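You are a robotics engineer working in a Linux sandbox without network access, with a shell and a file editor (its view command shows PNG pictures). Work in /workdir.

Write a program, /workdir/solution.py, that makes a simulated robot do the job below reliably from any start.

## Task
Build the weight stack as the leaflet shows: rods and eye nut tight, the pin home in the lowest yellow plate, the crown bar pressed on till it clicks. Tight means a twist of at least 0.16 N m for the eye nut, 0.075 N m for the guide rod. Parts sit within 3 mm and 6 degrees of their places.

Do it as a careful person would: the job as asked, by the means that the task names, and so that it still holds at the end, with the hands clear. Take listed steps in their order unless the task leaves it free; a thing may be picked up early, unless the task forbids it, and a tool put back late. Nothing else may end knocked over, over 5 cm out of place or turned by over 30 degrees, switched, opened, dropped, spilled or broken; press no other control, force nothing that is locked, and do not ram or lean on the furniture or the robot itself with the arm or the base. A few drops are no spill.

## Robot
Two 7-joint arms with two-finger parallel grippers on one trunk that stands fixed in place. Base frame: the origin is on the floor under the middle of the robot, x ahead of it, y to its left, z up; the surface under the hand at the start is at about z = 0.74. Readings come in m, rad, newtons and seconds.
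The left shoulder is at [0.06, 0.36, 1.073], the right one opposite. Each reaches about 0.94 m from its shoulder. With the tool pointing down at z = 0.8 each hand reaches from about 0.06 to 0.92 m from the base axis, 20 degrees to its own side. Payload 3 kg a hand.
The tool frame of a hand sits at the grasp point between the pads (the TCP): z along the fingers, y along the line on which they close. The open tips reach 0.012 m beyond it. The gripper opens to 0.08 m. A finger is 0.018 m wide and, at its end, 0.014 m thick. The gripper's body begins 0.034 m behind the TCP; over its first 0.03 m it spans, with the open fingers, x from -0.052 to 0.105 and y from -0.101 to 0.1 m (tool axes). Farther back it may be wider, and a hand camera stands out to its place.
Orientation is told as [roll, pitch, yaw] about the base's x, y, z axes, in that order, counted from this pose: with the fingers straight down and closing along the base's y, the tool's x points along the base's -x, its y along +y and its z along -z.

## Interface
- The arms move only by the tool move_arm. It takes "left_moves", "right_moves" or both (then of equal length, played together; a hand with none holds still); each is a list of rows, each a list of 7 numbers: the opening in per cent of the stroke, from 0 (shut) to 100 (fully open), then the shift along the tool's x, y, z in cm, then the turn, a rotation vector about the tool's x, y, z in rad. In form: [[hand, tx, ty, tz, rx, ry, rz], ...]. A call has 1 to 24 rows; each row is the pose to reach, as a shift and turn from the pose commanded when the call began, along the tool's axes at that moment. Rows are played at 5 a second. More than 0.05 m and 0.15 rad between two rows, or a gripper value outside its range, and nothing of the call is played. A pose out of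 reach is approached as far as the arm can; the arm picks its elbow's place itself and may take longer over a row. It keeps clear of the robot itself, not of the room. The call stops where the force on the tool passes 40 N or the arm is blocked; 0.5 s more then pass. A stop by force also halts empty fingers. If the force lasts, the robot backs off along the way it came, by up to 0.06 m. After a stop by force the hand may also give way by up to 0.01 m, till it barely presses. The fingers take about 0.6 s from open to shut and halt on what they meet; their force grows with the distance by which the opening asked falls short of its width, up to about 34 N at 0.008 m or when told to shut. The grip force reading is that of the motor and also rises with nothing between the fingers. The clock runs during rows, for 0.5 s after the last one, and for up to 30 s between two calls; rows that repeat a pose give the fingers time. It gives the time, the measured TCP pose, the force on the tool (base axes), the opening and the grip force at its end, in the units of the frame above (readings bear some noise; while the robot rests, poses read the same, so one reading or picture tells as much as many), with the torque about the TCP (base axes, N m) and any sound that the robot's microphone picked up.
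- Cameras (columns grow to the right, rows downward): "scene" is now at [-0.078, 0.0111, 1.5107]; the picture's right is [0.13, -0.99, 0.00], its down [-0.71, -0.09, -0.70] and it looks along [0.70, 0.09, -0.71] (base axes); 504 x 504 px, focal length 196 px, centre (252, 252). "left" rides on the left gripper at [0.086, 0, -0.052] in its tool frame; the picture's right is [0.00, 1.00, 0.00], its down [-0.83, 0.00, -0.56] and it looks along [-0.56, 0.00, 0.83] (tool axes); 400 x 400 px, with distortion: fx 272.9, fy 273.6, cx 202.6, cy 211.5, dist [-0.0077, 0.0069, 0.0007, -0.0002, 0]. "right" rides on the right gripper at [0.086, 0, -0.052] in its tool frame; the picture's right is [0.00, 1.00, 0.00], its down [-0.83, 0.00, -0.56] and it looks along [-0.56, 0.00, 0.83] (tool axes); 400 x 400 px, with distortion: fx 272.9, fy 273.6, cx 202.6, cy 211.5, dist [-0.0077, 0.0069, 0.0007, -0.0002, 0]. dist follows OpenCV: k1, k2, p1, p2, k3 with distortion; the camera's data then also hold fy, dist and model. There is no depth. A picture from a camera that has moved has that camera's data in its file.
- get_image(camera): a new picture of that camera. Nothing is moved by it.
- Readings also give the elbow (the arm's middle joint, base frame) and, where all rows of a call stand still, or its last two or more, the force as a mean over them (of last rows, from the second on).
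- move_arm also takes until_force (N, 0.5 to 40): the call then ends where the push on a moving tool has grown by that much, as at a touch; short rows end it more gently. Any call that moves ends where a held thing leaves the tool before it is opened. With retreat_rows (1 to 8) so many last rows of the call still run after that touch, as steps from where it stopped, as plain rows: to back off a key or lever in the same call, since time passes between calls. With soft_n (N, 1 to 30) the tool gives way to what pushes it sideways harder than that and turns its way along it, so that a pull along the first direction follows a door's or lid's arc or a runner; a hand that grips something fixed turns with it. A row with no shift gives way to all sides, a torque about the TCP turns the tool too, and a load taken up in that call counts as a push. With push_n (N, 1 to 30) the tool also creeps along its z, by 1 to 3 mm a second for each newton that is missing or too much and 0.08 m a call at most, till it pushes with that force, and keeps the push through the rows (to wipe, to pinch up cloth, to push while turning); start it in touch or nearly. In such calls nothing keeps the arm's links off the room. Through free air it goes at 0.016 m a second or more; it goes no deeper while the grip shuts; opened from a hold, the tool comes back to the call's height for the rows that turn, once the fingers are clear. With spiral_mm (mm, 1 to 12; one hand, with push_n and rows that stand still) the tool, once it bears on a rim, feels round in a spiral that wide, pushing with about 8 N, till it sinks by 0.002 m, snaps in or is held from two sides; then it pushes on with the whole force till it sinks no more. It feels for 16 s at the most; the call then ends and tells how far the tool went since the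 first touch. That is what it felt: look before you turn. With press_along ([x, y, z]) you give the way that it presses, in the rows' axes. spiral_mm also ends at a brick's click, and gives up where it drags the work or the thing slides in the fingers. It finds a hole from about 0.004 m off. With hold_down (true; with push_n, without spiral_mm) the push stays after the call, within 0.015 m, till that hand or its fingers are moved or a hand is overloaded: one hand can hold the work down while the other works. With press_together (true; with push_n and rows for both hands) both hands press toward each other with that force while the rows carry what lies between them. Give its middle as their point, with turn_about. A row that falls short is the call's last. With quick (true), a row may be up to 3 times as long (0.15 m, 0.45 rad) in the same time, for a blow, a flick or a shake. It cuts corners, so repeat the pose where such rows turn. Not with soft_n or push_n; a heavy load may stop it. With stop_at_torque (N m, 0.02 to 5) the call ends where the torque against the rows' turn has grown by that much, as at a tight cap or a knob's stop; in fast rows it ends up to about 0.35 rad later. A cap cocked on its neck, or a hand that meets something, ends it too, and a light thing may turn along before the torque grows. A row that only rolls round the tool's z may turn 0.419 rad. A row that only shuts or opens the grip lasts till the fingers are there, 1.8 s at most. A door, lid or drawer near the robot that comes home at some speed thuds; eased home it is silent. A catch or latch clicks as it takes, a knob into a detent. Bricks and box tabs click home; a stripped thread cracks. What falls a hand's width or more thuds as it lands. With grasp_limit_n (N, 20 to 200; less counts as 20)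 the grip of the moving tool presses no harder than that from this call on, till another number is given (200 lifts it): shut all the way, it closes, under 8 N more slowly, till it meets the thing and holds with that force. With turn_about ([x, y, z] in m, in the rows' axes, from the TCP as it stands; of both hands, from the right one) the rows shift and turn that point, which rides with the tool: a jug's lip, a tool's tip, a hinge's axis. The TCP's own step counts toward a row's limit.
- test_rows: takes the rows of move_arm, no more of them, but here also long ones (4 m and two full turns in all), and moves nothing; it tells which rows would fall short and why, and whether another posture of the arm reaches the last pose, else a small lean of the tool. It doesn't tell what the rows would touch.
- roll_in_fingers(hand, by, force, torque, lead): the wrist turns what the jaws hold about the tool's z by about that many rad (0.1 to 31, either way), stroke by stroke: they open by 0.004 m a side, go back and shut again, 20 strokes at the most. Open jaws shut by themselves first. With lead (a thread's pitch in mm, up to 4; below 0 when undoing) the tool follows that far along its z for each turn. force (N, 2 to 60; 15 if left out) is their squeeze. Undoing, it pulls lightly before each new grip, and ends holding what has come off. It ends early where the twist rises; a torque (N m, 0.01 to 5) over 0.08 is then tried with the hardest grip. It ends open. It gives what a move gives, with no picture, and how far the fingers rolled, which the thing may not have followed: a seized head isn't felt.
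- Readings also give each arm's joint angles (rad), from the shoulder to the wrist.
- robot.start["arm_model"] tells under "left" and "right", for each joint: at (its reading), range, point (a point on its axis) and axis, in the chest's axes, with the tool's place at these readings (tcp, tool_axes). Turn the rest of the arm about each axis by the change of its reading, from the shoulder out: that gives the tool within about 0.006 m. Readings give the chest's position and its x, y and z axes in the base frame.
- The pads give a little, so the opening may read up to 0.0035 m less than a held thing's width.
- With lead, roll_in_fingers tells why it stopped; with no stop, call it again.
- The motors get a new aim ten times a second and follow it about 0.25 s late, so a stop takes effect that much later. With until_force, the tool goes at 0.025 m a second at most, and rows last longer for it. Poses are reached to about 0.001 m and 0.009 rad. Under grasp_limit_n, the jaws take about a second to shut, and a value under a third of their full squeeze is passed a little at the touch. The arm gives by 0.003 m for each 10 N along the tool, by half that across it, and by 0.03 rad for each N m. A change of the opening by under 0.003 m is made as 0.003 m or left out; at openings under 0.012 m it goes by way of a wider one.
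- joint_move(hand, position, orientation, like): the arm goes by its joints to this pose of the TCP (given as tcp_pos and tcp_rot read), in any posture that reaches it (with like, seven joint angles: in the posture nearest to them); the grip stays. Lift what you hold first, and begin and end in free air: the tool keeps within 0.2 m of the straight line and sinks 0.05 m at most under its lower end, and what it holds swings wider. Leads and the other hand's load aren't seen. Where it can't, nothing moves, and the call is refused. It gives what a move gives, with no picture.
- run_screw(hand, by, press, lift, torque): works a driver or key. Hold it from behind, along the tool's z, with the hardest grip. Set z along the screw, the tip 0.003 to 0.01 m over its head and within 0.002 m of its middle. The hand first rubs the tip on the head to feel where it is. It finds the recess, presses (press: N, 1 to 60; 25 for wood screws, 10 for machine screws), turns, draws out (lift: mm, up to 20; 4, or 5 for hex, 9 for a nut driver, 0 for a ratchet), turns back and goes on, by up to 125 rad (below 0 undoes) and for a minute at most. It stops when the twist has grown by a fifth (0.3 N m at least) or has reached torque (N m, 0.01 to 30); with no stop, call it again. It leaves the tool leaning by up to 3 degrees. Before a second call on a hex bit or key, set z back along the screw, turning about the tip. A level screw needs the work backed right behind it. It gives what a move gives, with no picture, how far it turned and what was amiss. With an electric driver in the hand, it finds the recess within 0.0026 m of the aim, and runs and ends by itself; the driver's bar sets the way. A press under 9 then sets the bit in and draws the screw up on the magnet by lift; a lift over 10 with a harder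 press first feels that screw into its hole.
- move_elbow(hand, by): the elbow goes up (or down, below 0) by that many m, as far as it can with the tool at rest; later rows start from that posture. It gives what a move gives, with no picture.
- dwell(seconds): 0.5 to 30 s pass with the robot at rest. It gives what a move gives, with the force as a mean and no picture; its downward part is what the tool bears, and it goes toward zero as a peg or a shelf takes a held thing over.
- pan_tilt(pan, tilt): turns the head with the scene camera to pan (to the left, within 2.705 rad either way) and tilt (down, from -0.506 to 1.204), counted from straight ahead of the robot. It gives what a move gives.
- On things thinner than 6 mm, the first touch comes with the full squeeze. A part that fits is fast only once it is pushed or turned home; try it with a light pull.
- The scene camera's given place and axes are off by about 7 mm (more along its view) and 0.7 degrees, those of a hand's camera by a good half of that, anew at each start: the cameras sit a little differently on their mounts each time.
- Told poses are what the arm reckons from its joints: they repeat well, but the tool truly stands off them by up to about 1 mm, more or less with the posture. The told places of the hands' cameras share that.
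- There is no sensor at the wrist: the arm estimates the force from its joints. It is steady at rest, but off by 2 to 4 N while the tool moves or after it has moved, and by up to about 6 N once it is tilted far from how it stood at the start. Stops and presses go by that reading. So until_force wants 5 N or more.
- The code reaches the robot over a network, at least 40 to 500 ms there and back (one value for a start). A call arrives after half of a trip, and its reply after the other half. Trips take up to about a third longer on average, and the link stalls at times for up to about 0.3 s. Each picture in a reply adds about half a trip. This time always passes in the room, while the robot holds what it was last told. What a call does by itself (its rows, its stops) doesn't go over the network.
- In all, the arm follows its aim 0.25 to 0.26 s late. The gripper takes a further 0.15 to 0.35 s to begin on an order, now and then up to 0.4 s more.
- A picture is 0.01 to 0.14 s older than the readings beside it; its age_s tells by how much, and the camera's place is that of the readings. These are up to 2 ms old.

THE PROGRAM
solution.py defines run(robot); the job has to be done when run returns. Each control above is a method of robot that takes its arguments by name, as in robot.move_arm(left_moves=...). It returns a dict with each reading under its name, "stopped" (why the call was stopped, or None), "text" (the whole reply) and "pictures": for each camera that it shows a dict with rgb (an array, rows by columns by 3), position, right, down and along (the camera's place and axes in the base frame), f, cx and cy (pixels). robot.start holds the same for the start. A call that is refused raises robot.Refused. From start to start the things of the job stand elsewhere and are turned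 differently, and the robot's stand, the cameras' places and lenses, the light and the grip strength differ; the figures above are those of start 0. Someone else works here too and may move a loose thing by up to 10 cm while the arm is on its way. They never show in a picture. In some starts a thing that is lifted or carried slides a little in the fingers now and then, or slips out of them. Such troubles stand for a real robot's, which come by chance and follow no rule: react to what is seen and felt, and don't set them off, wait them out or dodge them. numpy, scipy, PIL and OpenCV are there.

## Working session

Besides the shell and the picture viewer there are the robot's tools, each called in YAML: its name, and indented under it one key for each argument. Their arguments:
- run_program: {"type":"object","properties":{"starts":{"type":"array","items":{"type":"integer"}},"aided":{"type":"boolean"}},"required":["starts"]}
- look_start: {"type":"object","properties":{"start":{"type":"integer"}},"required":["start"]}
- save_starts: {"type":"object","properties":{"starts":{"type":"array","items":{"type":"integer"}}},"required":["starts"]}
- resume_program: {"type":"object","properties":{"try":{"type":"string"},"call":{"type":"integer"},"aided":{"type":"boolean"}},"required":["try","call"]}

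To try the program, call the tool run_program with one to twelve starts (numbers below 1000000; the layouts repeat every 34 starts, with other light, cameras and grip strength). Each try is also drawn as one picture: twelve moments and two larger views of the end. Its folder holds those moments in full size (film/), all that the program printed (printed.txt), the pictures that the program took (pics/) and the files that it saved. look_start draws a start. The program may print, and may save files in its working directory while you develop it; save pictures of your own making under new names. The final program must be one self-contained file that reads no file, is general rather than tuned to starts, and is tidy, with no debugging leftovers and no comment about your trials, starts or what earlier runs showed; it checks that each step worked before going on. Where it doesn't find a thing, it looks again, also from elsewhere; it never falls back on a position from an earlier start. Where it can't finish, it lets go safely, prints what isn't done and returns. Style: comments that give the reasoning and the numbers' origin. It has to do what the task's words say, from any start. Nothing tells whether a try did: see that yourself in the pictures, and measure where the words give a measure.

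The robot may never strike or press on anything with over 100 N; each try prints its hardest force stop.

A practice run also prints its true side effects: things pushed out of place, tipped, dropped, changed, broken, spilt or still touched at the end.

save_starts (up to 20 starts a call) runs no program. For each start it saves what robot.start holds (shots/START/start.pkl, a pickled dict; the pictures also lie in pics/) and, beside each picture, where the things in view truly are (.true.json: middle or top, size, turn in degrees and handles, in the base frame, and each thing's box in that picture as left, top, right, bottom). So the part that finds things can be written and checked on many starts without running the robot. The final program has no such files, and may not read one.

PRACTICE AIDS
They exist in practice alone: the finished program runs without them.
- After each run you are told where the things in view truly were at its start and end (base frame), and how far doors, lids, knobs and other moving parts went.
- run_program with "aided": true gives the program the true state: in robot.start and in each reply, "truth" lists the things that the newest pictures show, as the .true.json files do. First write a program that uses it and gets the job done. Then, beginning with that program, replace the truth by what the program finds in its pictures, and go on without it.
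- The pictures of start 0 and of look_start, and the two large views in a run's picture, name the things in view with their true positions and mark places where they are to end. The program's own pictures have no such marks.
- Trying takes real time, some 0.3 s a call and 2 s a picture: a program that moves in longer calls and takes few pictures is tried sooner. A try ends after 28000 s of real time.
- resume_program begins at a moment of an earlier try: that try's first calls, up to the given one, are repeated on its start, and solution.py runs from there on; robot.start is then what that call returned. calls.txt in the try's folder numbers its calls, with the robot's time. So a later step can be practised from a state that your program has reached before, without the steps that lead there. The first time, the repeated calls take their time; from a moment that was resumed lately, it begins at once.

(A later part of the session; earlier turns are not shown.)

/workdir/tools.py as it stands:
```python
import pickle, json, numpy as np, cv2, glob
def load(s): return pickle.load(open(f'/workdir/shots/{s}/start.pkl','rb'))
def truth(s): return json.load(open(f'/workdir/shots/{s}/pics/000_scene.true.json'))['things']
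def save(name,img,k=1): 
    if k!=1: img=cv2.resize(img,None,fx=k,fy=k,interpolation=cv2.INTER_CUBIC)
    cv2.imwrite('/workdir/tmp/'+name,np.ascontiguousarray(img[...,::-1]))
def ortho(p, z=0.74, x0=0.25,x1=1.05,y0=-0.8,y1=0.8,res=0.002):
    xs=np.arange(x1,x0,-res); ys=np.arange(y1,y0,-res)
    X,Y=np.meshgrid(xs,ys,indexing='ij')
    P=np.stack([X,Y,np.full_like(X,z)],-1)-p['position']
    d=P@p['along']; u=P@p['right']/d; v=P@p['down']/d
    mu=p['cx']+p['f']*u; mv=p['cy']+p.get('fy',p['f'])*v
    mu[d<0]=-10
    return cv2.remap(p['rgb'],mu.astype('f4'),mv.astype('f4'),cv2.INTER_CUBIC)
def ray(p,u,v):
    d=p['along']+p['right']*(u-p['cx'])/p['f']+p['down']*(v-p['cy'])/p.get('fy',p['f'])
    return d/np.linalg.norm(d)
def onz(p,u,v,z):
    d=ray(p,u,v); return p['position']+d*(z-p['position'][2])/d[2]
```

run_program:
  starts: [49,50,52,53,54,57,59,60,61,62,43,58]

```text
start 49: the program ran to its end; ended at 2750 s after 1311 calls; force stops 1, the hardest at 114 N; side effects: none; picture: runs/040_start49/film.png
truly, at the start (base frame, m): red stack plate middle [0.556, 0.164, 0.746], turned 0.0 degrees; red stack plate middle [0.564, -0.198, 0.746], turned 5.0 degrees; red stack plate middle [0.784, 0.221, 0.746], turned 98.0 degrees; red stack plate middle [0.734, -0.184, 0.746], turned -89.0 degrees; yellow stack plate middle [0.544, -0.133, 0.746], turned -4.0 degrees; yellow stack plate middle [0.545, 0.326, 0.746], turned 1.0 degrees; yellow stack plate middle [0.468, -0.343, 0.746], turned 10.0 degrees; green stack plate middle [0.58, 0.256, 0.746], turned 14.0 degrees; green stack plate middle [0.639, -0.311, 0.746], turned -159.0 degrees; green stack plate middle [0.516, 0.462, 0.746], turned -135.0 degrees; head plate middle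 [0.745, -0.345, 0.82], turned -90.0 degrees; selector pin middle [0.777, 0.118, 0.751], turned -102.0 degrees; rubber buffer middle [0.916, 0.273, 0.747], turned -75.0 degrees; rubber buffer middle [0.733, 0.061, 0.747], turned 138.0 degrees; rubber buffer middle [0.902, -0.246, 0.747], turned 75.0 degrees; rubber buffer middle [0.715, -0.04, 0.747], turned -63.0 degrees
truly, at the end (base frame, m): red stack plate middle [0.61, 0.01, 0.778], turned -90.0 degrees; red stack plate middle [0.611, 0.01, 0.79], turned 90.0 degrees; red stack plate middle [0.61, 0.01, 0.814], turned -90.0 degrees; red stack plate middle [0.61, 0.01, 0.802], turned 90.0 degrees; yellow stack plate middle [0.61, 0.01, 0.826], turned -90.0 degrees; yellow stack plate middle [0.61, 0.01, 0.838], turned -90.0 degrees; yellow stack plate middle [0.61, 0.01, 0.85], turned 90.0 degrees; green stack plate middle [0.61, 0.01, 0.862], turned -90.0 degrees; green stack plate middle [0.61, 0.01, 0.886], turned -90.0 degrees; green stack plate middle [0.61, 0.01, 0.874], turned 90.0 degrees; head plate middle [0.61, 0.01, 0.842], turned -91.0 degrees; selector pin middle [0.6, 0.01, 0.825], turned 93.0 degrees; rubber buffer middle [0.61, 0.055, 0.913], turned -140.0 degrees; rubber buffer middle [0.611, -0.035, 0.765], turned 10.0 degrees; rubber buffer middle [0.61, -0.035, 0.913], turned 158.0 degrees; rubber buffer middle [0.611, 0.055, 0.765], turned 71.0 degrees
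clearing the site: the fingers met something beside the crown; trying again
clearing the site: right arm: stopped in row 3 (right hand): the held thing left the tool; the commanded pose is now the measured one; trying again
buffer: right arm: stopped in row 3 (right hand): the force on the tool passed its limit at 114 N (the readings are from after the stop); the commanded pose is now the measured one; trying again
yellow: right arm: stopped in row 4 (right hand): the held thing left the tool; the commanded pose is now the measured one; trying again
green: the green is not seen in the hand; trying again
buffer: left arm: a pose was out of reach; trying again
done 1311 calls 2749.8 s

start 50: the program ran to its end; ended at 2482 s after 1090 calls; force stops 0; side effects: none; picture: runs/040_start50/film.png
truly, at the start (base frame, m): red stack plate middle [0.791, 0.4, 0.746], turned 136.0 degrees; red stack plate middle [0.841, -0.312, 0.746], turned -47.0 degrees; red stack plate middle [0.572, 0.454, 0.746], turned 160.0 degrees; red stack plate middle [0.663, -0.148, 0.746], turned -93.0 degrees; yellow stack plate middle [0.482, -0.137, 0.746], turned -41.0 degrees; yellow stack plate middle [0.396, 0.32, 0.746], turned 47.0 degrees; yellow stack plate middle [0.504, -0.331, 0.746], turned -3.0 degrees; green stack plate middle [0.74, 0.539, 0.746], turned 144.0 degrees; green stack plate middle [0.798, -0.192, 0.746], turned 176.0 degrees; green stack plate middle [0.604, 0.32, 0.746], turned -70.0 degrees; head plate middle [0.695, -0.295, 0.82], turned -90.0 degrees; selector pin middle [0.668, 0.049, 0.751], turned -98.0 degrees; rubber buffer middle [0.73, -0.014, 0.747], turned 103.0 degrees; rubber buffer middle [0.449, 0.165, 0.747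], turned -64.0 degrees; rubber buffer middle [0.577, -0.234, 0.747], turned 63.0 degrees; rubber buffer middle [0.594, -0.151, 0.747], turned 74.0 degrees
truly, at the end (base frame, m): red stack plate middle [0.56, 0.06, 0.802], turned 90.0 degrees; red stack plate middle [0.56, 0.061, 0.814], turned -89.0 degrees; red stack plate middle [0.56, 0.06, 0.79], turned 90.0 degrees; red stack plate middle [0.56, 0.061, 0.778], turned 91.0 degrees; yellow stack plate middle [0.56, 0.06, 0.826], turned -90.0 degrees; yellow stack plate middle [0.56, 0.06, 0.838], turned -90.0 degrees; yellow stack plate middle [0.56, 0.06, 0.85], turned 90.0 degrees; green stack plate middle [0.56, 0.06, 0.886], turned -90.0 degrees; green stack plate middle [0.559, 0.06, 0.862], turned 90.0 degrees; green stack plate middle [0.56, 0.06, 0.874], turned 90.0 degrees; head plate middle [0.56, 0.061, 0.842], turned -90.0 degrees; selector pin middle [0.55, 0.061, 0.825], turned -89.0 degrees; rubber buffer middle [0.56, 0.105, 0.765], turned -144.0 degrees; rubber buffer middle [0.56, 0.015, 0.765], turned -155.0 degrees; rubber buffer middle [0.56, 0.105, 0.913], turned 154.0 degrees; rubber buffer middle [0.56, 0.016, 0.913], turned 158.0 degrees
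done 1090 calls 2482.1 s

start 52: the program ran to its end; ended at 2508 s after 1132 calls; force stops 0; side effects: none; picture: runs/040_start52/film.png
truly, at the start (base frame, m): red stack plate middle [0.553, 0.325, 0.746], turned -15.0 degrees; red stack plate middle [0.556, -0.069, 0.746], turned -1.0 degrees; red stack plate middle [0.756, 0.639, 0.746], turned -13.0 degrees; red stack plate middle [0.857, -0.199, 0.746], turned 71.0 degrees; yellow stack plate middle [0.426, 0.034, 0.746], turned 44.0 degrees; yellow stack plate middle [0.461, 0.602, 0.746], turned -163.0 degrees; yellow stack plate middle [0.589, -0.223, 0.746], turned -154.0 degrees; green stack plate middle [0.533, 0.463, 0.746], turned -60.0 degrees; green stack plate middle [0.529, -0.143, 0.746], turned -3.0 degrees; green stack plate middle [0.713, 0.365, 0.746], turned -8.0 degrees; head plate middle [0.695, -0.195, 0.82], turned -90.0 degrees; selector pin middle [0.733, 0.258, 0.751], turned -120.0 degrees; rubber buffer middle [0.644, 0.467, 0.747], turned 108.0 degrees; rubber buffer middle [0.768, 0.456, 0.747], turned -119.0 degrees; rubber buffer middle [0.668, 0.195, 0.747], turned -83.0 degrees; rubber buffer middle [0.687, -0.042, 0.747], turned 69.0 degrees
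truly, at the end (base frame, m): red stack plate middle [0.556, 0.158, 0.778], turned 93.0 degrees; red stack plate middle [0.556, 0.158, 0.79], turned 93.0 degrees; red stack plate middle [0.556, 0.158, 0.814], turned 93.0 degrees; red stack plate middle [0.556, 0.158, 0.802], turned 93.0 degrees; yellow stack plate middle [0.556, 0.158, 0.826], turned -87.0 degrees; yellow stack plate middle [0.556, 0.158, 0.838], turned 92.0 degrees; yellow stack plate middle [0.556, 0.158, 0.85], turned 93.0 degrees; green stack plate middle [0.556, 0.158, 0.886], turned 92.0 degrees; green stack plate middle [0.556, 0.158, 0.874], turned -88.0 degrees; green stack plate middle [0.556, 0.158, 0.862], turned 93.0 degrees; head plate middle [0.556, 0.157, 0.842], turned -86.0 degrees; selector pin middle [0.547, 0.157, 0.825], turned -86.0 degrees; rubber buffer middle [0.558, 0.113, 0.913], turned -42.0 degrees; rubber buffer middle [0.554, 0.203, 0.913], turned -25.0 degrees; rubber buffer middle [0.558, 0.113, 0.765], turned -44.0 degrees; rubber buffer middle [0.554, 0.203, 0.765], turned 116.0 degrees
done 1132 calls 2508.0 s

start 53: the program ran to its end; ended at 2217 s after 1058 calls; force stops 0; side effects: none; picture: runs/040_start53/film.png
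truly, at the start (base frame, m): red stack plate middle [0.528, 0.318, 0.746], turned 3.0 degrees; red stack plate middle [0.491, -0.06, 0.746], turned 1.0 degrees; red stack plate middle [0.648, 0.646, 0.746], turned -164.0 degrees; red stack plate middle [0.674, -0.031, 0.746], turned -96.0 degrees; yellow stack plate middle [0.489, 0.02, 0.746], turned -3.0 degrees; yellow stack plate middle [0.519, 0.477, 0.746], turned 9.0 degrees; yellow stack plate middle [0.488, -0.219, 0.746], turned -33.0 degrees; green stack plate middle [0.523, 0.392, 0.746], turned 12.0 degrees; green stack plate middle [0.507, -0.128, 0.746], turned 2.0 degrees; green stack plate middle [0.708, 0.334, 0.746], turned -23.0 degrees; head plate middle [0.695, -0.195, 0.82], turned -90.0 degrees; selector pin middle [0.726, 0.258, 0.751], turned -84.0 degrees; rubber buffer middle [0.866, 0.446, 0.747], turned 43.0 degrees; rubber buffer middle [0.458, 0.214, 0.747], turned 51.0 degrees; rubber buffer middle [0.673, 0.072, 0.747], turned -69.0 degrees; rubber buffer middle [0.737, 0.005, 0.747], turned 111.0 degrees
truly, at the end (base frame, m): red stack plate middle [0.562, 0.157, 0.778], turned -89.0 degrees; red stack plate middle [0.563, 0.157, 0.802], turned 91.0 degrees; red stack plate middle [0.563, 0.157, 0.814], turned 92.0 degrees; red stack plate middle [0.562, 0.158, 0.79], turned -89.0 degrees; yellow stack plate middle [0.563, 0.157, 0.826], turned 92.0 degrees; yellow stack plate middle [0.563, 0.157, 0.838], turned -88.0 degrees; yellow stack plate middle [0.563, 0.157, 0.85], turned 91.0 degrees; green stack plate middle [0.563, 0.157, 0.862], turned -89.0 degrees; green stack plate middle [0.563, 0.157, 0.874], turned 91.0 degrees; green stack plate middle [0.562, 0.157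, 0.886], turned 91.0 degrees; head plate middle [0.563, 0.158, 0.842], turned -89.0 degrees; selector pin middle [0.554, 0.157, 0.825], turned 95.0 degrees; rubber buffer middle [0.561, 0.203, 0.913], turned -1.0 degrees; rubber buffer middle [0.564, 0.112, 0.765], turned 143.0 degrees; rubber buffer middle [0.562, 0.202, 0.765], turned -158.0 degrees; rubber buffer middle [0.564, 0.112, 0.913], turned -155.0 degrees
done 1058 calls 2216.8 s

start 54: the program ran to its end; ended at 2453 s after 1079 calls; force stops 0; side effects: none; picture: runs/040_start54/film.png
truly, at the start (base frame, m): red stack plate middle [0.577, 0.208, 0.746], turned 1.0 degrees; red stack plate middle [0.611, -0.162, 0.746], turned -3.0 degrees; red stack plate middle [0.642, 0.457, 0.746], turned -76.0 degrees; red stack plate middle [0.738, 0.051, 0.746], turned -71.0 degrees; yellow stack plate middle [0.623, -0.079, 0.746], turned 1.0 degrees; yellow stack plate middle [0.575, 0.349, 0.746], turned 2.0 degrees; yellow stack plate middle [0.415, -0.25, 0.746], turned 32.0 degrees; green stack plate middle [0.582, 0.287, 0.746], turned 7.0 degrees; green stack plate middle [0.571, -0.261, 0.746], turned 16.0 degrees; green stack plate middle [0.471, 0.488, 0.746], turned -114.0 degrees; head plate middle [0.745, -0.295, 0.82], turned -90.0 degrees; selector pin middle [0.691, 0.191, 0.751], turned -89.0 degrees; rubber buffer middle [0.784, 0.174, 0.747], turned 110.0 degrees; rubber buffer middle [0.884, 0.368, 0.747], turned 88.0 degrees; rubber buffer middle [0.719, 0.26, 0.747], turned 83.0 degrees; rubber buffer middle [0.868, -0.354, 0.747], turned 52.0 degrees
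truly, at the end (base frame, m): red stack plate middle [0.61, 0.06, 0.79], turned -90.0 degrees; red stack plate middle [0.611, 0.06, 0.802], turned -90.0 degrees; red stack plate middle [0.611, 0.06, 0.814], turned 90.0 degrees; red stack plate middle [0.61, 0.06, 0.778], turned 90.0 degrees; yellow stack plate middle [0.611, 0.06, 0.826], turned 90.0 degrees; yellow stack plate middle [0.611, 0.06, 0.838], turned -90.0 degrees; yellow stack plate middle [0.611, 0.06, 0.85], turned -90.0 degrees; green stack plate middle [0.611, 0.06, 0.862], turned -90.0 degrees; green stack plate middle [0.61, 0.06, 0.874], turned 90.0 degrees; green stack plate middle [0.611, 0.06, 0.886], turned 90.0 degrees; head plate middle [0.61, 0.06, 0.842], turned -91.0 degrees; selector pin middle [0.601, 0.061, 0.825], turned -89.0 degrees; rubber buffer middle [0.61, 0.015, 0.765], turned -3.0 degrees; rubber buffer middle [0.61, 0.015, 0.913], turned 75.0 degrees; rubber buffer middle [0.61, 0.105, 0.765], turned -10.0 degrees; rubber buffer middle [0.61, 0.105, 0.913], turned 165.0 degrees
done 1079 calls 2452.6 s

start 57: the program ran to its end; ended at 2774 s after 1271 calls; force stops 0; side effects: none; picture: runs/040_start57/film.png
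truly, at the start (base frame, m): red stack plate middle [0.858, 0.353, 0.746], turned -139.0 degrees; red stack plate middle [0.574, -0.247, 0.746], turned -3.0 degrees; red stack plate middle [0.588, 0.279, 0.746], turned -6.0 degrees; red stack plate middle [0.698, -0.214, 0.746], turned 77.0 degrees; yellow stack plate middle [0.548, -0.187, 0.746], turned -4.0 degrees; yellow stack plate middle [0.439, 0.28, 0.746], turned -17.0 degrees; yellow stack plate middle [0.497, -0.422, 0.746], turned -7.0 degrees; green stack plate middle [0.617, 0.177, 0.746], turned -7.0 degrees; green stack plate middle [0.466, -0.338, 0.746], turned 2.0 degrees; green stack plate middle [0.69, 0.105, 0.746], turned -180.0 degrees; head plate middle [0.695, -0.395, 0.82], turned -90.0 degrees; selector pin middle [0.681, 0.042, 0.751], turned -82.0 degrees; rubber buffer middle [0.552, 0.109, 0.747], turned -106.0 degrees; rubber buffer middle [0.556, 0.399, 0.747], turned 1.0 degrees; rubber buffer middle [0.772, 0.236, 0.747], turned 91.0 degrees; rubber buffer middle [0.797, -0.31, 0.747], turned -170.0 degrees
truly, at the end (base frame, m): red stack plate middle [0.56, -0.04, 0.814], turned 91.0 degrees; red stack plate middle [0.56, -0.041, 0.778], turned -89.0 degrees; red stack plate middle [0.56, -0.04, 0.802], turned -89.0 degrees; red stack plate middle [0.56, -0.041, 0.79], turned 91.0 degrees; yellow stack plate middle [0.559, -0.041, 0.826], turned -89.0 degrees; yellow stack plate middle [0.559, -0.041, 0.838], turned 91.0 degrees; yellow stack plate middle [0.559, -0.041, 0.85], turned -89.0 degrees; green stack plate middle [0.559, -0.041, 0.862], turned 90.0 degrees; green stack plate middle [0.559, -0.041, 0.886], turned 91.0 degrees; green stack plate middle [0.559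, -0.041, 0.874], turned -90.0 degrees; head plate middle [0.559, -0.041, 0.842], turned -90.0 degrees; selector pin middle [0.55, -0.041, 0.825], turned -90.0 degrees; rubber buffer middle [0.56, -0.086, 0.765], turned -167.0 degrees; rubber buffer middle [0.558, 0.004, 0.913], turned -88.0 degrees; rubber buffer middle [0.558, 0.004, 0.765], turned 2.0 degrees; rubber buffer middle [0.559, -0.085, 0.913], turned -108.0 degrees
clearing the site: right arm: stopped in row 3 (right hand): the held thing left the tool; the commanded pose is now the measured one; trying again
red: right arm: stopped in row 4 (right hand): the held thing left the tool; the commanded pose is now the measured one; trying again
green: right arm: stopped in row 7 (right hand): the held thing left the tool; the commanded pose is now the measured one; trying again
done 1271 calls 2773.9 s

start 59: the program ran to its end; ended at 2276 s after 959 calls; force stops 0; side effects: none; picture: runs/040_start59/film.png
truly, at the start (base frame, m): red stack plate middle [0.657, 0.21, 0.746], turned 3.0 degrees; red stack plate middle [0.625, -0.16, 0.746], turned 0.0 degrees; red stack plate middle [0.661, 0.447, 0.746], turned -42.0 degrees; red stack plate middle [0.772, -0.134, 0.746], turned -91.0 degrees; yellow stack plate middle [0.657, -0.09, 0.746], turned -8.0 degrees; yellow stack plate middle [0.632, 0.351, 0.746], turned 4.0 degrees; yellow stack plate middle [0.642, -0.329, 0.746], turned -161.0 degrees; green stack plate middle [0.712, 0.279, 0.746], turned -4.0 degrees; green stack plate middle [0.59, -0.253, 0.746], turned -3.0 degrees; green stack plate middle [0.821, 0.255, 0.746], turned -86.0 degrees; head plate middle [0.795, -0.295, 0.82], turned -90.0 degrees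; selector pin middle [0.793, 0.152, 0.751], turned -95.0 degrees; rubber buffer middle [0.763, 0.202, 0.747], turned 165.0 degrees; rubber buffer middle [0.755, 0.006, 0.747], turned -95.0 degrees; rubber buffer middle [0.838, -0.193, 0.747], turned 74.0 degrees; rubber buffer middle [0.92, -0.205, 0.747], turned -85.0 degrees
truly, at the end (base frame, m): red stack plate middle [0.66, 0.061, 0.778], turned -90.0 degrees; red stack plate middle [0.66, 0.06, 0.79], turned 90.0 degrees; red stack plate middle [0.66, 0.061, 0.814], turned -90.0 degrees; red stack plate middle [0.66, 0.06, 0.802], turned 90.0 degrees; yellow stack plate middle [0.66, 0.06, 0.826], turned -90.0 degrees; yellow stack plate middle [0.66, 0.061, 0.838], turned -90.0 degrees; yellow stack plate middle [0.66, 0.06, 0.85], turned -89.0 degrees; green stack plate middle [0.66, 0.06, 0.862], turned 90.0 degrees; green stack plate middle [0.66, 0.06, 0.886], turned -90.0 degrees; green stack plate middle [0.66, 0.06, 0.874], turned 90.0 degrees; head plate middle [0.661, 0.06, 0.842], turned -90.0 degrees; selector pin middle [0.815, 0.166, 0.751], turned -179.0 degrees; rubber buffer middle [0.838, -0.193, 0.747], turned 74.0 degrees; rubber buffer middle [0.92, -0.205, 0.747], turned -85.0 degrees; eye nut middle [0.511, -0.141, 0.748], turned 0.0 degrees; crown bar middle [0.488, 0.074, 0.746], turned -180.0 degrees
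clearing the site: the left hand does not hold the pin as it should; trying again
FAILED Hopeless('no pin can be reached')

start 60: the program ran to its end; ended at 2647 s after 1193 calls; force stops 0; side effects: none; picture: runs/040_start60/film.png
truly, at the start (base frame, m): red stack plate middle [0.601, 0.302, 0.746], turned 2.0 degrees; red stack plate middle [0.569, -0.057, 0.746], turned -7.0 degrees; red stack plate middle [0.527, 0.493, 0.746], turned -106.0 degrees; red stack plate middle [0.717, 0.046, 0.746], turned -90.0 degrees; yellow stack plate middle [0.6, 0.012, 0.746], turned -7.0 degrees; yellow stack plate middle [0.655, 0.641, 0.746], turned -132.0 degrees; yellow stack plate middle [0.556, -0.2, 0.746], turned -178.0 degrees; green stack plate middle [0.559, 0.369, 0.746], turned 7.0 degrees; green stack plate middle [0.612, -0.129, 0.746], turned 5.0 degrees; green stack plate middle [0.857, 0.449, 0.746], turned -137.0 degrees; head plate middle [0.745, -0.195, 0.82], turned -90.0 degrees; selector pin middle [0.746, 0.286, 0.751], turned -92.0 degrees; rubber buffer middle [0.707, 0.172, 0.747], turned -103.0 degrees; rubber buffer middle [0.691, 0.389, 0.747], turned 66.0 degrees; rubber buffer middle [0.68, 0.459, 0.747], turned -99.0 degrees; rubber buffer middle [0.781, -0.08, 0.747], turned 42.0 degrees
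truly, at the end (base frame, m): red stack plate middle [0.61, 0.161, 0.778], turned -90.0 degrees; red stack plate middle [0.609, 0.16, 0.802], turned -90.0 degrees; red stack plate middle [0.61, 0.161, 0.814], turned 90.0 degrees; red stack plate middle [0.61, 0.16, 0.79], turned 90.0 degrees; yellow stack plate middle [0.61, 0.16, 0.826], turned 90.0 degrees; yellow stack plate middle [0.61, 0.161, 0.838], turned 90.0 degrees; yellow stack plate middle [0.61, 0.16, 0.85], turned 90.0 degrees; green stack plate middle [0.61, 0.16, 0.862], turned -90.0 degrees; green stack plate middle [0.61, 0.16, 0.874], turned 90.0 degrees; green stack plate middle [0.61, 0.16, 0.886], turned 90.0 degrees; head plate middle [0.61, 0.16, 0.842], turned -91.0 degrees; selector pin middle [0.601, 0.16, 0.825], turned -89.0 degrees; rubber buffer middle [0.61, 0.115, 0.765], turned 122.0 degrees; rubber buffer middle [0.61, 0.205, 0.765], turned -22.0 degrees; rubber buffer middle [0.61, 0.205, 0.913], turned 168.0 degrees; rubber buffer middle [0.61, 0.115, 0.913], turned 112.0 degrees
crown: right arm: stopped in row 19 (right hand): the held thing left the tool; the commanded pose is now the measured one; trying again
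done 1193 calls 2647.1 s

start 61: the program ran to its end; ended at 2538 s after 1197 calls; force stops 0; side effects: none; picture: runs/040_start61/film.png
truly, at the start (base frame, m): red stack plate middle [0.599, 0.205, 0.746], turned 8.0 degrees; red stack plate middle [0.583, -0.16, 0.746], turned -7.0 degrees; red stack plate middle [0.569, 0.508, 0.746], turned -110.0 degrees; red stack plate middle [0.727, -0.132, 0.746], turned -96.0 degrees; yellow stack plate middle [0.424, -0.033, 0.746], turned -178.0 degrees; yellow stack plate middle [0.797, 0.546, 0.746], turned -83.0 degrees; yellow stack plate middle [0.435, -0.287, 0.746], turned -155.0 degrees; green stack plate middle [0.466, 0.301, 0.746], turned 148.0 degrees; green stack plate middle [0.587, -0.224, 0.746], turned -2.0 degrees; green stack plate middle [0.751, 0.252, 0.746], turned -56.0 degrees; head plate middle [0.745, -0.295, 0.82], turned -90.0 degrees; selector pin middle [0.805, 0.093, 0.751], turned -72.0 degrees; rubber buffer middle [0.792, -0.123, 0.747], turned 55.0 degrees; rubber buffer middle [0.864, 0.323, 0.747], turned 39.0 degrees; rubber buffer middle [0.498, 0.105, 0.747], turned 106.0 degrees; rubber buffer middle [0.656, -0.289, 0.747], turned 17.0 degrees
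truly, at the end (base frame, m): red stack plate middle [0.61, 0.06, 0.778], turned -90.0 degrees; red stack plate middle [0.609, 0.06, 0.79], turned -90.0 degrees; red stack plate middle [0.61, 0.061, 0.802], turned 90.0 degrees; red stack plate middle [0.61, 0.061, 0.814], turned 90.0 degrees; yellow stack plate middle [0.61, 0.061, 0.826], turned -90.0 degrees; yellow stack plate middle [0.61, 0.061, 0.85], turned 90.0 degrees; yellow stack plate middle [0.61, 0.061, 0.838], turned 90.0 degrees; green stack plate middle [0.61, 0.061, 0.874], turned -90.0 degrees; green stack plate middle [0.609, 0.061, 0.886], turned 90.0 degrees; green stack plate middle [0.61, 0.06, 0.862], turned -90.0 degrees; head plate middle [0.61, 0.061, 0.842], turned -90.0 degrees; eye nut middle [0.61, 0.061, 0.929], turned -76.0 degrees; crown bar middle [0.413, 0.075, 0.746], turned -45.0 degrees; guide rod middle [0.61, 0.105, 0.869], turned -172.0 degrees; guide rod middle [0.61, 0.015, 0.869], turned -175.0 degrees; teal quarter-kilo plate middle [0.565, -0.438, 0.792], turned -90.0 degrees
yellow: left arm: stopped in row 3 (left hand): the held thing left the tool; the commanded pose is now the measured one; trying again
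head: right arm: stopped in row 6 (right hand): the held thing left the tool; the commanded pose is now the measured one; trying again
buffer: left arm: stopped in row 9 (left hand): the held thing left the tool; the commanded pose is now the measured one; trying again
FAILED Hopeless('no buffer can be reached')

start 62: the program ran to its end; ended at 2999 s after 1423 calls; force stops 0; side effects: none; picture: runs/040_start62/film.png
truly, at the start (base frame, m): red stack plate middle [0.89, 0.361, 0.746], turned 55.0 degrees; red stack plate middle [0.551, -0.086, 0.746], turned 2.0 degrees; red stack plate middle [0.591, 0.414, 0.746], turned -6.0 degrees; red stack plate middle [0.73, -0.145, 0.746], turned -90.0 degrees; yellow stack plate middle [0.872, -0.26, 0.746], turned 99.0 degrees; yellow stack plate middle [0.596, 0.345, 0.746], turned 0.0 degrees; yellow stack plate middle [0.568, -0.303, 0.746], turned -14.0 degrees; green stack plate middle [0.603, 0.244, 0.746], turned -20.0 degrees; green stack plate middle [0.552, -0.196, 0.746], turned -19.0 degrees; green stack plate middle [0.589, 0.536, 0.746], turned 15.0 degrees; head plate middle [0.745, -0.295, 0.82], turned -90.0 degrees; selector pin middle [0.728, 0.205, 0.751], turned -78.0 degrees; rubber buffer middle [0.71, -0.036, 0.747], turned 8.0 degrees; rubber buffer middle [0.789, -0.12, 0.747], turned -10.0 degrees; rubber buffer middle [0.709, 0.271, 0.747], turned -30.0 degrees; rubber buffer middle [0.808, -0.333, 0.747], turned 78.0 degrees
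truly, at the end (base frame, m): red stack plate middle [0.611, 0.061, 0.814], turned -89.0 degrees; red stack plate middle [0.611, 0.061, 0.778], turned 91.0 degrees; red stack plate middle [0.61, 0.061, 0.802], turned 90.0 degrees; red stack plate middle [0.61, 0.061, 0.79], turned -90.0 degrees; yellow stack plate middle [0.61, 0.06, 0.85], turned -90.0 degrees; yellow stack plate middle [0.611, 0.061, 0.826], turned -90.0 degrees; yellow stack plate middle [0.61, 0.061, 0.838], turned 90.0 degrees; green stack plate middle [0.61, 0.06, 0.862], turned 90.0 degrees; green stack plate middle [0.61, 0.06, 0.874], turned -90.0 degrees; green stack plate middle [0.611, 0.061, 0.886], turned 90.0 degrees; head plate middle [0.611, 0.06, 0.842], turned -90.0 degrees; selector pin middle [0.601, 0.061, 0.825], turned -90.0 degrees; rubber buffer middle [0.611, 0.016, 0.765], turned 122.0 degrees; rubber buffer middle [0.61, 0.106, 0.765], turned 99.0 degrees; rubber buffer middle [0.611, 0.016, 0.913], turned -143.0 degrees; rubber buffer middle [0.61, 0.105, 0.913], turned 168.0 degrees
rod: left arm: stopped in row 19 (left hand): the held thing left the tool; the commanded pose is now the measured one; trying again
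red: right arm: stopped in row 5 (right hand): the held thing left the tool; the commanded pose is now the measured one; trying again
red: right arm: stopped in row 10 (right hand): the held thing left the tool; the commanded pose is now the measured one; trying again
red: left arm: stopped in row 5 (left hand): the held thing left the tool; the commanded pose is now the measured one; trying again
green: left arm: stopped in row 10 (left hand): the held thing left the tool; the commanded pose is now the measured one; trying again
nut: right arm: stopped in row 3 (right hand): the held thing left the tool; the commanded pose is now the measured one; trying again
done 1423 calls 2998.5 s

start 43: the program ran to its end; ended at 2591 s after 1173 calls; force stops 0; side effects: none; picture: runs/040_start43/film.png
truly, at the start (base frame, m): red stack plate middle [0.509, 0.316, 0.746], turned 1.0 degrees; red stack plate middle [0.407, 0.004, 0.746], turned -17.0 degrees; red stack plate middle [0.445, 0.513, 0.746], turned 103.0 degrees; red stack plate middle [0.705, -0.021, 0.746], turned -88.0 degrees; yellow stack plate middle [0.576, 0.012, 0.746], turned 6.0 degrees; yellow stack plate middle [0.566, 0.458, 0.746], turned 10.0 degrees; yellow stack plate middle [0.543, -0.202, 0.746], turned 7.0 degrees; green stack plate middle [0.565, 0.376, 0.746], turned 4.0 degrees; green stack plate middle [0.587, -0.127, 0.746], turned 14.0 degrees; green stack plate middle [0.751, 0.38, 0.746], turned -81.0 degrees; head plate middle [0.695, -0.195, 0.82], turned -90.0 degrees; selector pin middle [0.675, 0.304, 0.751], turned -81.0 degrees; rubber buffer middle [0.797, -0.103, 0.747], turned 114.0 degrees; rubber buffer middle [0.668, 0.385, 0.747],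 turned 86.0 degrees; rubber buffer middle [0.658, 0.16, 0.747], turned -83.0 degrees; rubber buffer middle [0.726, 0.1, 0.747], turned -145.0 degrees
truly, at the end (base frame, m): red stack plate middle [0.56, 0.16, 0.778], turned -90.0 degrees; red stack plate middle [0.56, 0.16, 0.79], turned 90.0 degrees; red stack plate middle [0.56, 0.16, 0.814], turned -90.0 degrees; red stack plate middle [0.561, 0.16, 0.802], turned -90.0 degrees; yellow stack plate middle [0.561, 0.16, 0.826], turned 90.0 degrees; yellow stack plate middle [0.561, 0.16, 0.838], turned -90.0 degrees; yellow stack plate middle [0.56, 0.16, 0.85], turned 90.0 degrees; green stack plate middle [0.56, 0.16, 0.874], turned -90.0 degrees; green stack plate middle [0.56, 0.16, 0.862], turned 90.0 degrees; green stack plate middle [0.56, 0.16, 0.886], turned 90.0 degrees; head plate middle [0.56, 0.159, 0.842], turned -91.0 degrees; selector pin middle [0.551, 0.159, 0.825], turned -89.0 degrees; rubber buffer middle [0.56, 0.205, 0.913], turned -178.0 degrees; rubber buffer middle [0.561, 0.115, 0.913], turned -24.0 degrees; rubber buffer middle [0.56, 0.115, 0.765], turned 164.0 degrees; rubber buffer middle [0.56, 0.205, 0.765], turned 112.0 degrees
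green: right arm: stopped in row 3 (right hand): the held thing left the tool; the commanded pose is now the measured one; trying again
nut: right arm: stopped in row 3 (right hand): the held thing left the tool; the commanded pose is now the measured one; trying again
done 1173 calls 2590.6 s

start 58: the program ran to its end; ended at 2939 s after 1299 calls; force stops 0; side effects: none; picture: runs/040_start58/film.png
truly, at the start (base frame, m): red stack plate middle [0.66, 0.201, 0.746], turned 7.0 degrees; red stack plate middle [0.647, -0.165, 0.746], turned -2.0 degrees; red stack plate middle [0.638, 0.507, 0.746], turned -129.0 degrees; red stack plate middle [0.863, -0.257, 0.746], turned -99.0 degrees; yellow stack plate middle [0.63, -0.088, 0.746], turned -6.0 degrees; yellow stack plate middle [0.603, 0.348, 0.746], turned 3.0 degrees; yellow stack plate middle [0.621, -0.322, 0.746], turned 170.0 degrees; green stack plate middle [0.756, 0.308, 0.746], turned -20.0 degrees; green stack plate middle [0.668, -0.238, 0.746], turned 180.0 degrees; green stack plate middle [0.906, 0.448, 0.746], turned -75.0 degrees; head plate middle [0.795, -0.295, 0.82], turned -90.0 degrees; selector pin middle [0.77, 0.132, 0.751], turned -67.0 degrees; rubber buffer middle [0.789, 0.013, 0.747], turned -154.0 degrees; rubber buffer middle [0.803, 0.233, 0.747], turned -96.0 degrees; rubber buffer middle [0.832, -0.152, 0.747], turned -94.0 degrees; rubber buffer middle [0.754, -0.125, 0.747], turned -30.0 degrees
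truly, at the end (base frame, m): red stack plate middle [0.66, 0.06, 0.778], turned -90.0 degrees; red stack plate middle [0.66, 0.06, 0.79], turned 90.0 degrees; red stack plate middle [0.66, 0.06, 0.802], turned 90.0 degrees; red stack plate middle [0.66, 0.06, 0.814], turned 90.0 degrees; yellow stack plate middle [0.66, 0.06, 0.826], turned -90.0 degrees; yellow stack plate middle [0.659, 0.06, 0.838], turned -90.0 degrees; yellow stack plate middle [0.66, 0.06, 0.85], turned -90.0 degrees; green stack plate middle [0.66, 0.06, 0.862], turned 90.0 degrees; green stack plate middle [0.659, 0.06, 0.874], turned -90.0 degrees; green stack plate middle [0.66, 0.06, 0.886], turned 90.0 degrees; head plate middle [0.66, 0.06, 0.842], turned -91.0 degrees; selector pin middle [0.65, 0.059, 0.825], turned -90.0 degrees; rubber buffer middle [0.66, 0.015, 0.765], turned 113.0 degrees; rubber buffer middle [0.659, 0.015, 0.913], turned 169.0 degrees; rubber buffer middle [0.66, 0.105, 0.913], turned -6.0 degrees; rubber buffer middle [0.66, 0.106, 0.765], turned 86.0 degrees
yellow: right arm: stopped in row 13 (right hand): the held thing left the tool; the commanded pose is now the measured one; trying again
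green: left arm: stopped in row 3 (left hand): the held thing left the tool; the commanded pose is now the measured one; trying again
done 1299 calls 2939.3 s
```

```bash
cd /workdir; grep -h RESULT tmp/tw/*_2.txt; grep HIT tmp/tw/*_2.txt; cat lg.sh; ./lg.sh 40 49 "114 N" 22 14 1
```

```text
RESULT 37_11 seed 2: OK cpu 54 {'calls': 773, 'looks': 181, 'rows': 6944, 'rolled': 3.101592653589793}
RESULT 37_14 seed 2: OK cpu 54 {'calls': 810, 'looks': 194, 'rows': 7256, 'rolled': 3.101592653589793}
RESULT 37_15 seed 2: FAIL step 14 Hopeless('no head can be reached') cpu 25 {'calls': 455, 'looks': 114, 'rows': 4138}
RESULT 37_16 seed 2: OK cpu 38 {'calls': 773, 'looks': 179, 'rows': 6758, 'rolled': 3.101592653589793}
RESULT 37_18 seed 2: FAIL step 14 Hopeless('no head can be reached') cpu 39 {'calls': 556, 'looks': 151, 'rows': 5274}
RESULT 37_19 seed 2: OK cpu 42 {'calls': 729, 'looks': 167, 'rows': 6476, 'rolled': 3.101592653589793}
RESULT 37_20 seed 2: OK cpu 30 {'calls': 717, 'looks': 166, 'rows': 6112, 'rolled': 3.1015926535897935}
RESULT 37_23 seed 2: FAIL step 1 Hopeless('the rod could not be put in its place') cpu 34 {'calls': 169, 'looks': 51, 'rows': 1386}
RESULT 37_25 seed 2: OK cpu 50 {'calls': 871, 'looks': 217, 'rows': 7852, 'rolled': 3.101592653589793}
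RESULT 37_26 seed 2: OK cpu 44 {'calls': 827, 'looks': 196, 'rows': 7193, 'rolled': 3.101592653589792}
RESULT 37_27 seed 2: OK cpu 34 {'calls': 677, 'looks': 147, 'rows': 5901, 'rolled': 3.1015926535897935}
RESULT 37_28 seed 2: FAIL step 10 Hopeless('no yellow can be reached') cpu 36 {'calls': 491, 'looks': 139, 'rows': 4700}
RESULT 38_0 seed 2: FAIL step 14 Hopeless('no head can be reached') cpu 28 {'calls': 556, 'looks': 150, 'rows': 5051}
RESULT 38_10 seed 2: FAIL step 14 Hopeless('no head can be reached') cpu 43 {'calls': 588, 'looks': 163, 'rows': 5483}
RESULT 38_13 seed 2: OK cpu 62 {'calls': 886, 'looks': 225, 'rows': 8006, 'rolled': 3.101592653589793}
RESULT 38_21 seed 2: FAIL step 14 Hopeless('no head can be reached') cpu 51 {'calls': 655, 'looks': 175, 'rows': 6344}
RESULT 38_22 seed 2: OK cpu 47 {'calls': 730, 'looks': 166, 'rows': 6512, 'rolled': 3.1015926535897935}
RESULT 38_2 seed 2: FAIL step 1 Hopeless('no rod can be reached') cpu 14 {'calls': 121, 'looks': 37, 'rows': 1203}
RESULT 38_30 seed 2: OK cpu 58 {'calls': 819, 'looks': 196, 'rows': 7311, 'rolled': 3.101592653589793}
RESULT 38_31 seed 2: OK cpu 62 {'calls': 891, 'looks': 233, 'rows': 8042, 'rolled': 3.101592653589793}
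RESULT 38_4 seed 2: OK cpu 35 {'calls': 741, 'looks': 171, 'rows': 6389, 'rolled': 3.1015926535897935}
RESULT 38_6 seed 2: FAIL step 14 Hopeless('no head can be reached') cpu 33 {'calls': 490, 'looks': 125, 'rows': 4498}
RESULT 38_7 seed 2: OK cpu 25 {'calls': 648, 'looks': 137, 'rows': 5517, 'rolled': 3.101592653589793}
RESULT 38_8 seed 2: FAIL step 14 Hopeless('no head can be reached') cpu 25 {'calls': 456, 'looks': 113, 'rows': 4145}
RESULT 39_12 seed 2: OK cpu 75 {'calls': 961, 'looks': 241, 'rows': 8942, 'rolled': 3.101592653589793}
RESULT 39_17 seed 2: OK cpu 36 {'calls': 715, 'looks': 164, 'rows': 6287, 'rolled': 3.101592653589793}
RESULT 39_1 seed 2: OK cpu 47 {'calls': 798, 'looks': 182, 'rows': 7171, 'rolled': 3.1015926535897935}
RESULT 39_24 seed 2: OK cpu 67 {'calls': 865, 'looks': 212, 'rows': 7729, 'rolled': 3.101592653589793}
RESULT 39_29 seed 2: FAIL step 14 Hopeless('no head can be reached') cpu 38 {'calls': 606, 'looks': 161, 'rows': 5643}
RESULT 39_32 seed 2: FAIL step 1 Hopeless('no rod can be reached') cpu 15 {'calls': 154, 'looks': 53, 'rows': 1472}
RESULT 39_33 seed 2: FAIL step 14 Hopeless('no head can be reached') cpu 29 {'calls': 564, 'looks': 153, 'rows': 5214}
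RESULT 39_3 seed 2: OK cpu 33 {'calls': 774, 'looks': 182, 'rows': 6540, 'rolled': 3.101592653589793}
RESULT 39_5 seed 2: OK cpu 33 {'calls': 741, 'looks': 170, 'rows': 6474, 'rolled': 3.101592653589793}
RESULT 39_9 seed 2: OK cpu 50 {'calls': 844, 'looks': 211, 'rows': 7445, 'rolled': 3.101592653589793}
#!/bin/bash
# lg.sh run start pattern before after
grep -v -e '^  ' -e '^Traceback' runs/$(printf %03d $1)_start$2/log.txt | sed -e "s/; the commanded pose is now the measured one//; s/ (the readings are from after the stop)//" | grep -m${6:-1} -B$4 -A$5 -e "$3" | cut -c1-200
[222 506s v49] pull rod False -0.5 [-7.3  1.  -0.8]
[230 577s v49]    !! roll_in_fingers fingers rolled: 17.453 | strokes: 7
[231 637s v49]    !! roll_in_fingers fingers rolled: 15.708 | strokes: 6
[232 661s v49]    !! roll_in_fingers fingers rolled: 1.518 | strokes: 3 | stopped: the twist at the wrist rose to the torque asked for
[239 678s v51] follow base 0.8904 [-0.25  -0.407  0.   ] 0.007417 2
[241 680s v52] anchor 0.8226 248 [ 0.367 -0.478 -0.881] [ 0.0012 -0.      0.0016] [0.301 0.322 0.274]
[241 680s v52] locate rod 0.781 105 [-0.704  0.514 -0.5  ] [ 0.     -0.0033  0.    ] [0.241 0.341 0.219] 0.781
[243 682s v52] === checkpoint 4 call 243 cpu 21 q3 0.321 -0.072
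[243 682s v52] --- step 2 buffer
[247 691s v53] confirm buffer 0.8806 [-1.051 -1.058  0.   ]
[247 691s v53]    last 0.8758 68
[255 704s v54] regard buffer 0.8805 47 [0.231 0.648 0.171] [-0.001  -0.0364 -0.0005] [0.2215 0.1073 0.1567] [0.0086 0.0092 0.0097] 0.8805
[255 704s v54] sides [([0.026, -0.05, -0.049], 149), ([0.026, 0.02, -0.049], 150)]
[259 708s v56] anchor 0.699 299 [0.727 0.321 0.884] [ 0.0013  0.001  -0.0019] [0.0614 0.0611 0.2424]
[259 708s v56] regard buffer 0.8762 48 [-0.883 -0.797  0.509] [-0.002   0.0045 -0.0011] [0.2196 0.1063 0.1576] [0.0084 0.0094 0.0096] 0.8762
[266 719s v56]    !! move_arm heard: thud
[271 733s v57] anchor 0.8616 159 [-0.373  0.057 -0.113] [-0.0004  0.0006  0.0013] [0.1298 0.0503 0.1031]
[271 733s v57] locate buffer 1 40 [-0.16  -0.099  0.36 ] [ 0.007  -0.0014  0.    ] [0.076 0.331 0.219] 1
[273 734s v57] === checkpoint 5 call 273 cpu 23 q3 -0.134 -0.072
[273 734s v57] --- step 3 buffer
[276 749s v57] swing home left [ 0.487 -0.077 -0.435 -0.007 -0.325  0.052  0.298]
[277 750s v57]    swung [ 0.0032  0.0026 -0.003  -0.002  -0.0071 -0.0022  0.0055] [ 0.0005 -0.      0.    ]
[280 758s v57]    !! move_arm stops so far: 1, the hardest at 114 N | stopped in row 3 (right hand): the force on the tool passed its limit at 114 N
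[280 758s v57] TROUBLE buffer right arm: stopped in row 3 (right hand): the force on the tool passed its limit at 114 N
[288 778s v59] follow base 0.8634 [-0.126  0.391  0.   ] 0.0004177 2
[297 802s v62] confirm nut 0.61588484 [-1.093  0.126 -0.906]
[297 802s v62]    last 0.7015 67
[304 819s v62] put aside nut [ 0.637 -0.251  0.747] 0 0.002079 True
[309 828s v63] confirm buffer 0.621 [-0.515 -0.201  0.   ]
[309 828s v63]    last 0.8984 68
[320 846s v64] regard buffer 0.7707 47 [ 0.854  0.986 -0.97 ] [ 0.0034 -0.0149  0.0024] [0.261  0.116  0.1472] [0.0089 0.0108 0.0095] 0.7707
[320 846s v64] sides [([0.032, 0.02, -0.045], 132), ([0.023, 0.075, -0.033], 149)]
[324 849s v66] anchor 0.7957 279 [0.76  0.58  0.691] [-0.0022  0.0012 -0.0088] [0.1024 0.069  0.2304]
[324 849s v66] regard buffer 0.8275 46 [0.442 0.936 1.064] [ 0.0015 -0.0088  0.0011] [0.2354 0.1094 0.137 ] [0.0089 0.0096 0.0095] 0.8275
[331 860s v66]    !! move_arm heard: thud | stops so far: 1, the hardest at 114 N
[336 874s v67] anchor 0.903 134 [0.304 0.226 0.426] [-0.0004  0.002  -0.0183] [0.1282 0.0521 0.1094]
[336 874s v67] locate buffer 1 40 [0.129  0.0229 0.2004] [ 0.0033 -0.0063  0.    ] [0.073 0.327 0.23 ] 1
```

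```bash
cd /workdir; cat dev.py; cat show.py; ls runs/040_start49 | head -40
```

```text
import glob,pickle,json,sys,time
for _f in sorted(glob.glob('/workdir/src/*.py')): exec(compile(open(_f).read(),_f,'exec'))
from tools import load,truth,save
np.set_printoptions(precision=4,suppress=True,linewidth=170)
def draw(view,items,k=3,crop=None,solids=()):
    im=cv2.resize(view.rgb,None,fx=k,fy=k,interpolation=cv2.INTER_CUBIC); al=[]
    for part,T in items:
        e=visible_edges(part,T,view,solids)
        if not len(e): continue
        uv=view.project(apply(T,e[:,:3])); al.append(uv)
        for u in (uv+.5)*k-.5: cv2.circle(im,(int(u[0]*16),int(u[1]*16)),16,(255,0,255),-1,cv2.LINE_AA,4)
    if crop and al:
        uv=np.vstack(al); c=(uv.min(0)+uv.max(0))/2*k; h=max(np.ptp(uv,axis=0).max()*k/2+12*k,20*k)
        M=np.array([[crop/2/h,0,crop/2-c[0]*crop/2/h],[0,crop/2/h,crop/2-c[1]*crop/2/h]])
        im=cv2.warpAffine(im,M,(crop,crop),flags=cv2.INTER_LINEAR)
    elif crop: im=cv2.resize(im,(crop,crop))
    return np.ascontiguousarray(im[::-1,::-1])
def grid(ims,cols):
    ims=list(ims)
    while len(ims)%cols: ims.append(ims[0]*0)
    return np.vstack([np.hstack(ims[i:i+cols]) for i in range(0,len(ims),cols)])
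def metric(view,o,u,v,hu,hv,px=480):
    """picture of the plane through o spanned by u (right), v (up), with 5 mm ticks"""
    res=2*max(hu,hv)/px
    a=np.arange(px)*res-max(hu,hv); U,V=np.meshgrid(a,-a)
    uv=view.project(np.array(o)+U[...,None]*u+V[...,None]*v).astype('f4')
    im=cv2.remap(view.rgb,uv[...,0],uv[...,1],cv2.INTER_CUBIC)
    for i in range(-20,21):
        for j in range(-20,21):
            cv2.circle(im,(int(px/2+i*.005/res),int(px/2+j*.005/res)),2 if i%2==0 and j%2==0 else 1,(0,255,255) if i and j else (255,0,255),-1)
    return im
def axial(view,o,z,h,px=480):
    z=unit(z); u=unit(np.cross(z,view.eye-np.array(o))); return metric(view,o,u,z,h,h,px)
def rview(run,k):
    if isinstance(run,int): run=glob.glob(f'/workdir/runs/{run:03d}_*')[0]
    d=pickle.load(open(f'{run}/v{k:03d}.pkl','rb')); v=View.__new__(View); v.__dict__.update(d); v.img=cv2.GaussianBlur(v.rgb.astype(np.float32),(0,0),0.6); return v
def survey(s):
    d=pickle.load(open(sorted(glob.glob(f'/workdir/runs/*_start{s}/survey.pkl'))[-1],'rb')); V=[]
    for tag,side,p,o in d['views']:
        p=dict(p); p['rgb']=cv2.imdecode(p['rgb'],1); v=View(p,o,np.zeros(3),np.eye(4)); v.tag,v.side=tag,side; V.append(v)
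    return V,d['truth'],d['start']
def calibrated(s):
    V,tr,st=survey(s); cal=pickle.load(open('/workdir/tmp/cal.pkl','rb'))[s]
    for side in('left','right'):
        w=wood_tint([v for v in V[:16] if v.side==side])
        for v in V:
            if v.side==side: v.wood=w; v.cam=v.told@cal[side][0]
    return V,tr,st,cal
def tr_of(tr,k): return [x for x in tr if {'pin':'selector','nut':'eye nut','head':'head pl'}.get(k,k+' stack' if k in('red','yellow','green') else k) in x['name']]
SURVEYS=(0,3,5,9,12,13,17,22,24,30,31,32)
_d=open('/workdir/dbg.py').read()
exec(_d[_d.index('PARTS=dict'):_d.index('def checkpoint')])
def LOG(*a): print(*a)
def ck(run,k):
    if isinstance(run,int): run=glob.glob(f'/workdir/runs/{run:03d}_*')[0]
    d=pickle.load(open(f'{run}/ck{k:02d}.pkl','rb'))
    class R: start=d['start']
    b=Builder(R); b.things=load_things(d['things']); b.base=b.all('base')[0]; b.kit=d['kit']
    for a,x in zip(b.arms,d['arms']): a.__dict__.update(x); a.T=a.aim; a.q=(a.chain.postures(a.T) or [a.q])[0]
    return b
def held_of(v): return Thing(v.kind,PARTS[v.kind],v.T@v.held)
def dry(b):
    """arms that only pretend to move"""
    for a in b.arms:
        def play(poses,a=a,**o):
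            for T in poses:
                q=a.chain.inverse(T,a.q)
                if q is None: raise Trouble('IK')
                a.q=q
            a.T=a.aim=poses[-1]; a.opening=a.grip if not a.thing else a.opening; return True
        a.play=play; a.look=lambda a=a: a.T@MOUNT
    return b
def R(n,s): return glob.glob(f'/workdir/runs/{n:03d}_start{s}')[0]
def overview_views(run,first=0):
    b=ck(run,1); V=[rview(run,k) for k in range(first,first+16)]
    for v in V:
        a=b.left if v.side=='left' else b.right; v.wood=a.wood
        if first==0: v.cam=pose(a.bias)@v.told@a.fix
    return b,V
exec(open('/workdir/dev.py').read())
run=R(*map(int,sys.argv[1].split("_"))) if "_" in sys.argv[1] else int(sys.argv[1]); cols=int(sys.argv[2]); k=float(sys.argv[3]); ims=[]
for a in sys.argv[4:]:
    for i in (range(int(a.split('-')[0]),int(a.split('-')[1])+1) if '-' in a else [int(a)]):
        try: v=rview(run,i)
        except FileNotFoundError: continue
        im=cv2.resize(np.ascontiguousarray(v.rgb[::-1,::-1]),None,fx=k,fy=k,interpolation=cv2.INTER_CUBIC if k>=1 else cv2.INTER_AREA); cv2.putText(im,f'{i}{v.side[0]}',(3,16),0,.6,(255,0,0),2); ims.append(im)
save('a.png',grid(ims,cols))
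calls.txt
ck01.pkl
ck02.pkl
ck03.pkl
ck04.pkl
ck05.pkl
ck06.pkl
ck07.pkl
ck08.pkl
ck09.pkl
ck10.pkl
ck11.pkl
ck12.pkl
ck13.pkl
ck14.pkl
ck15.pkl
ck16.pkl
ck17.pkl
ck18.pkl
ck19.pkl
ck20.pkl
ck21.pkl
ck22.pkl
film
film.png
log.txt
pics
printed.txt
solution.py
v000.pkl
v001.pkl
v002.pkl
v003.pkl
v004.pkl
v005.pkl
v006.pkl
v007.pkl
v008.pkl
v009.pkl
v010.pkl
```

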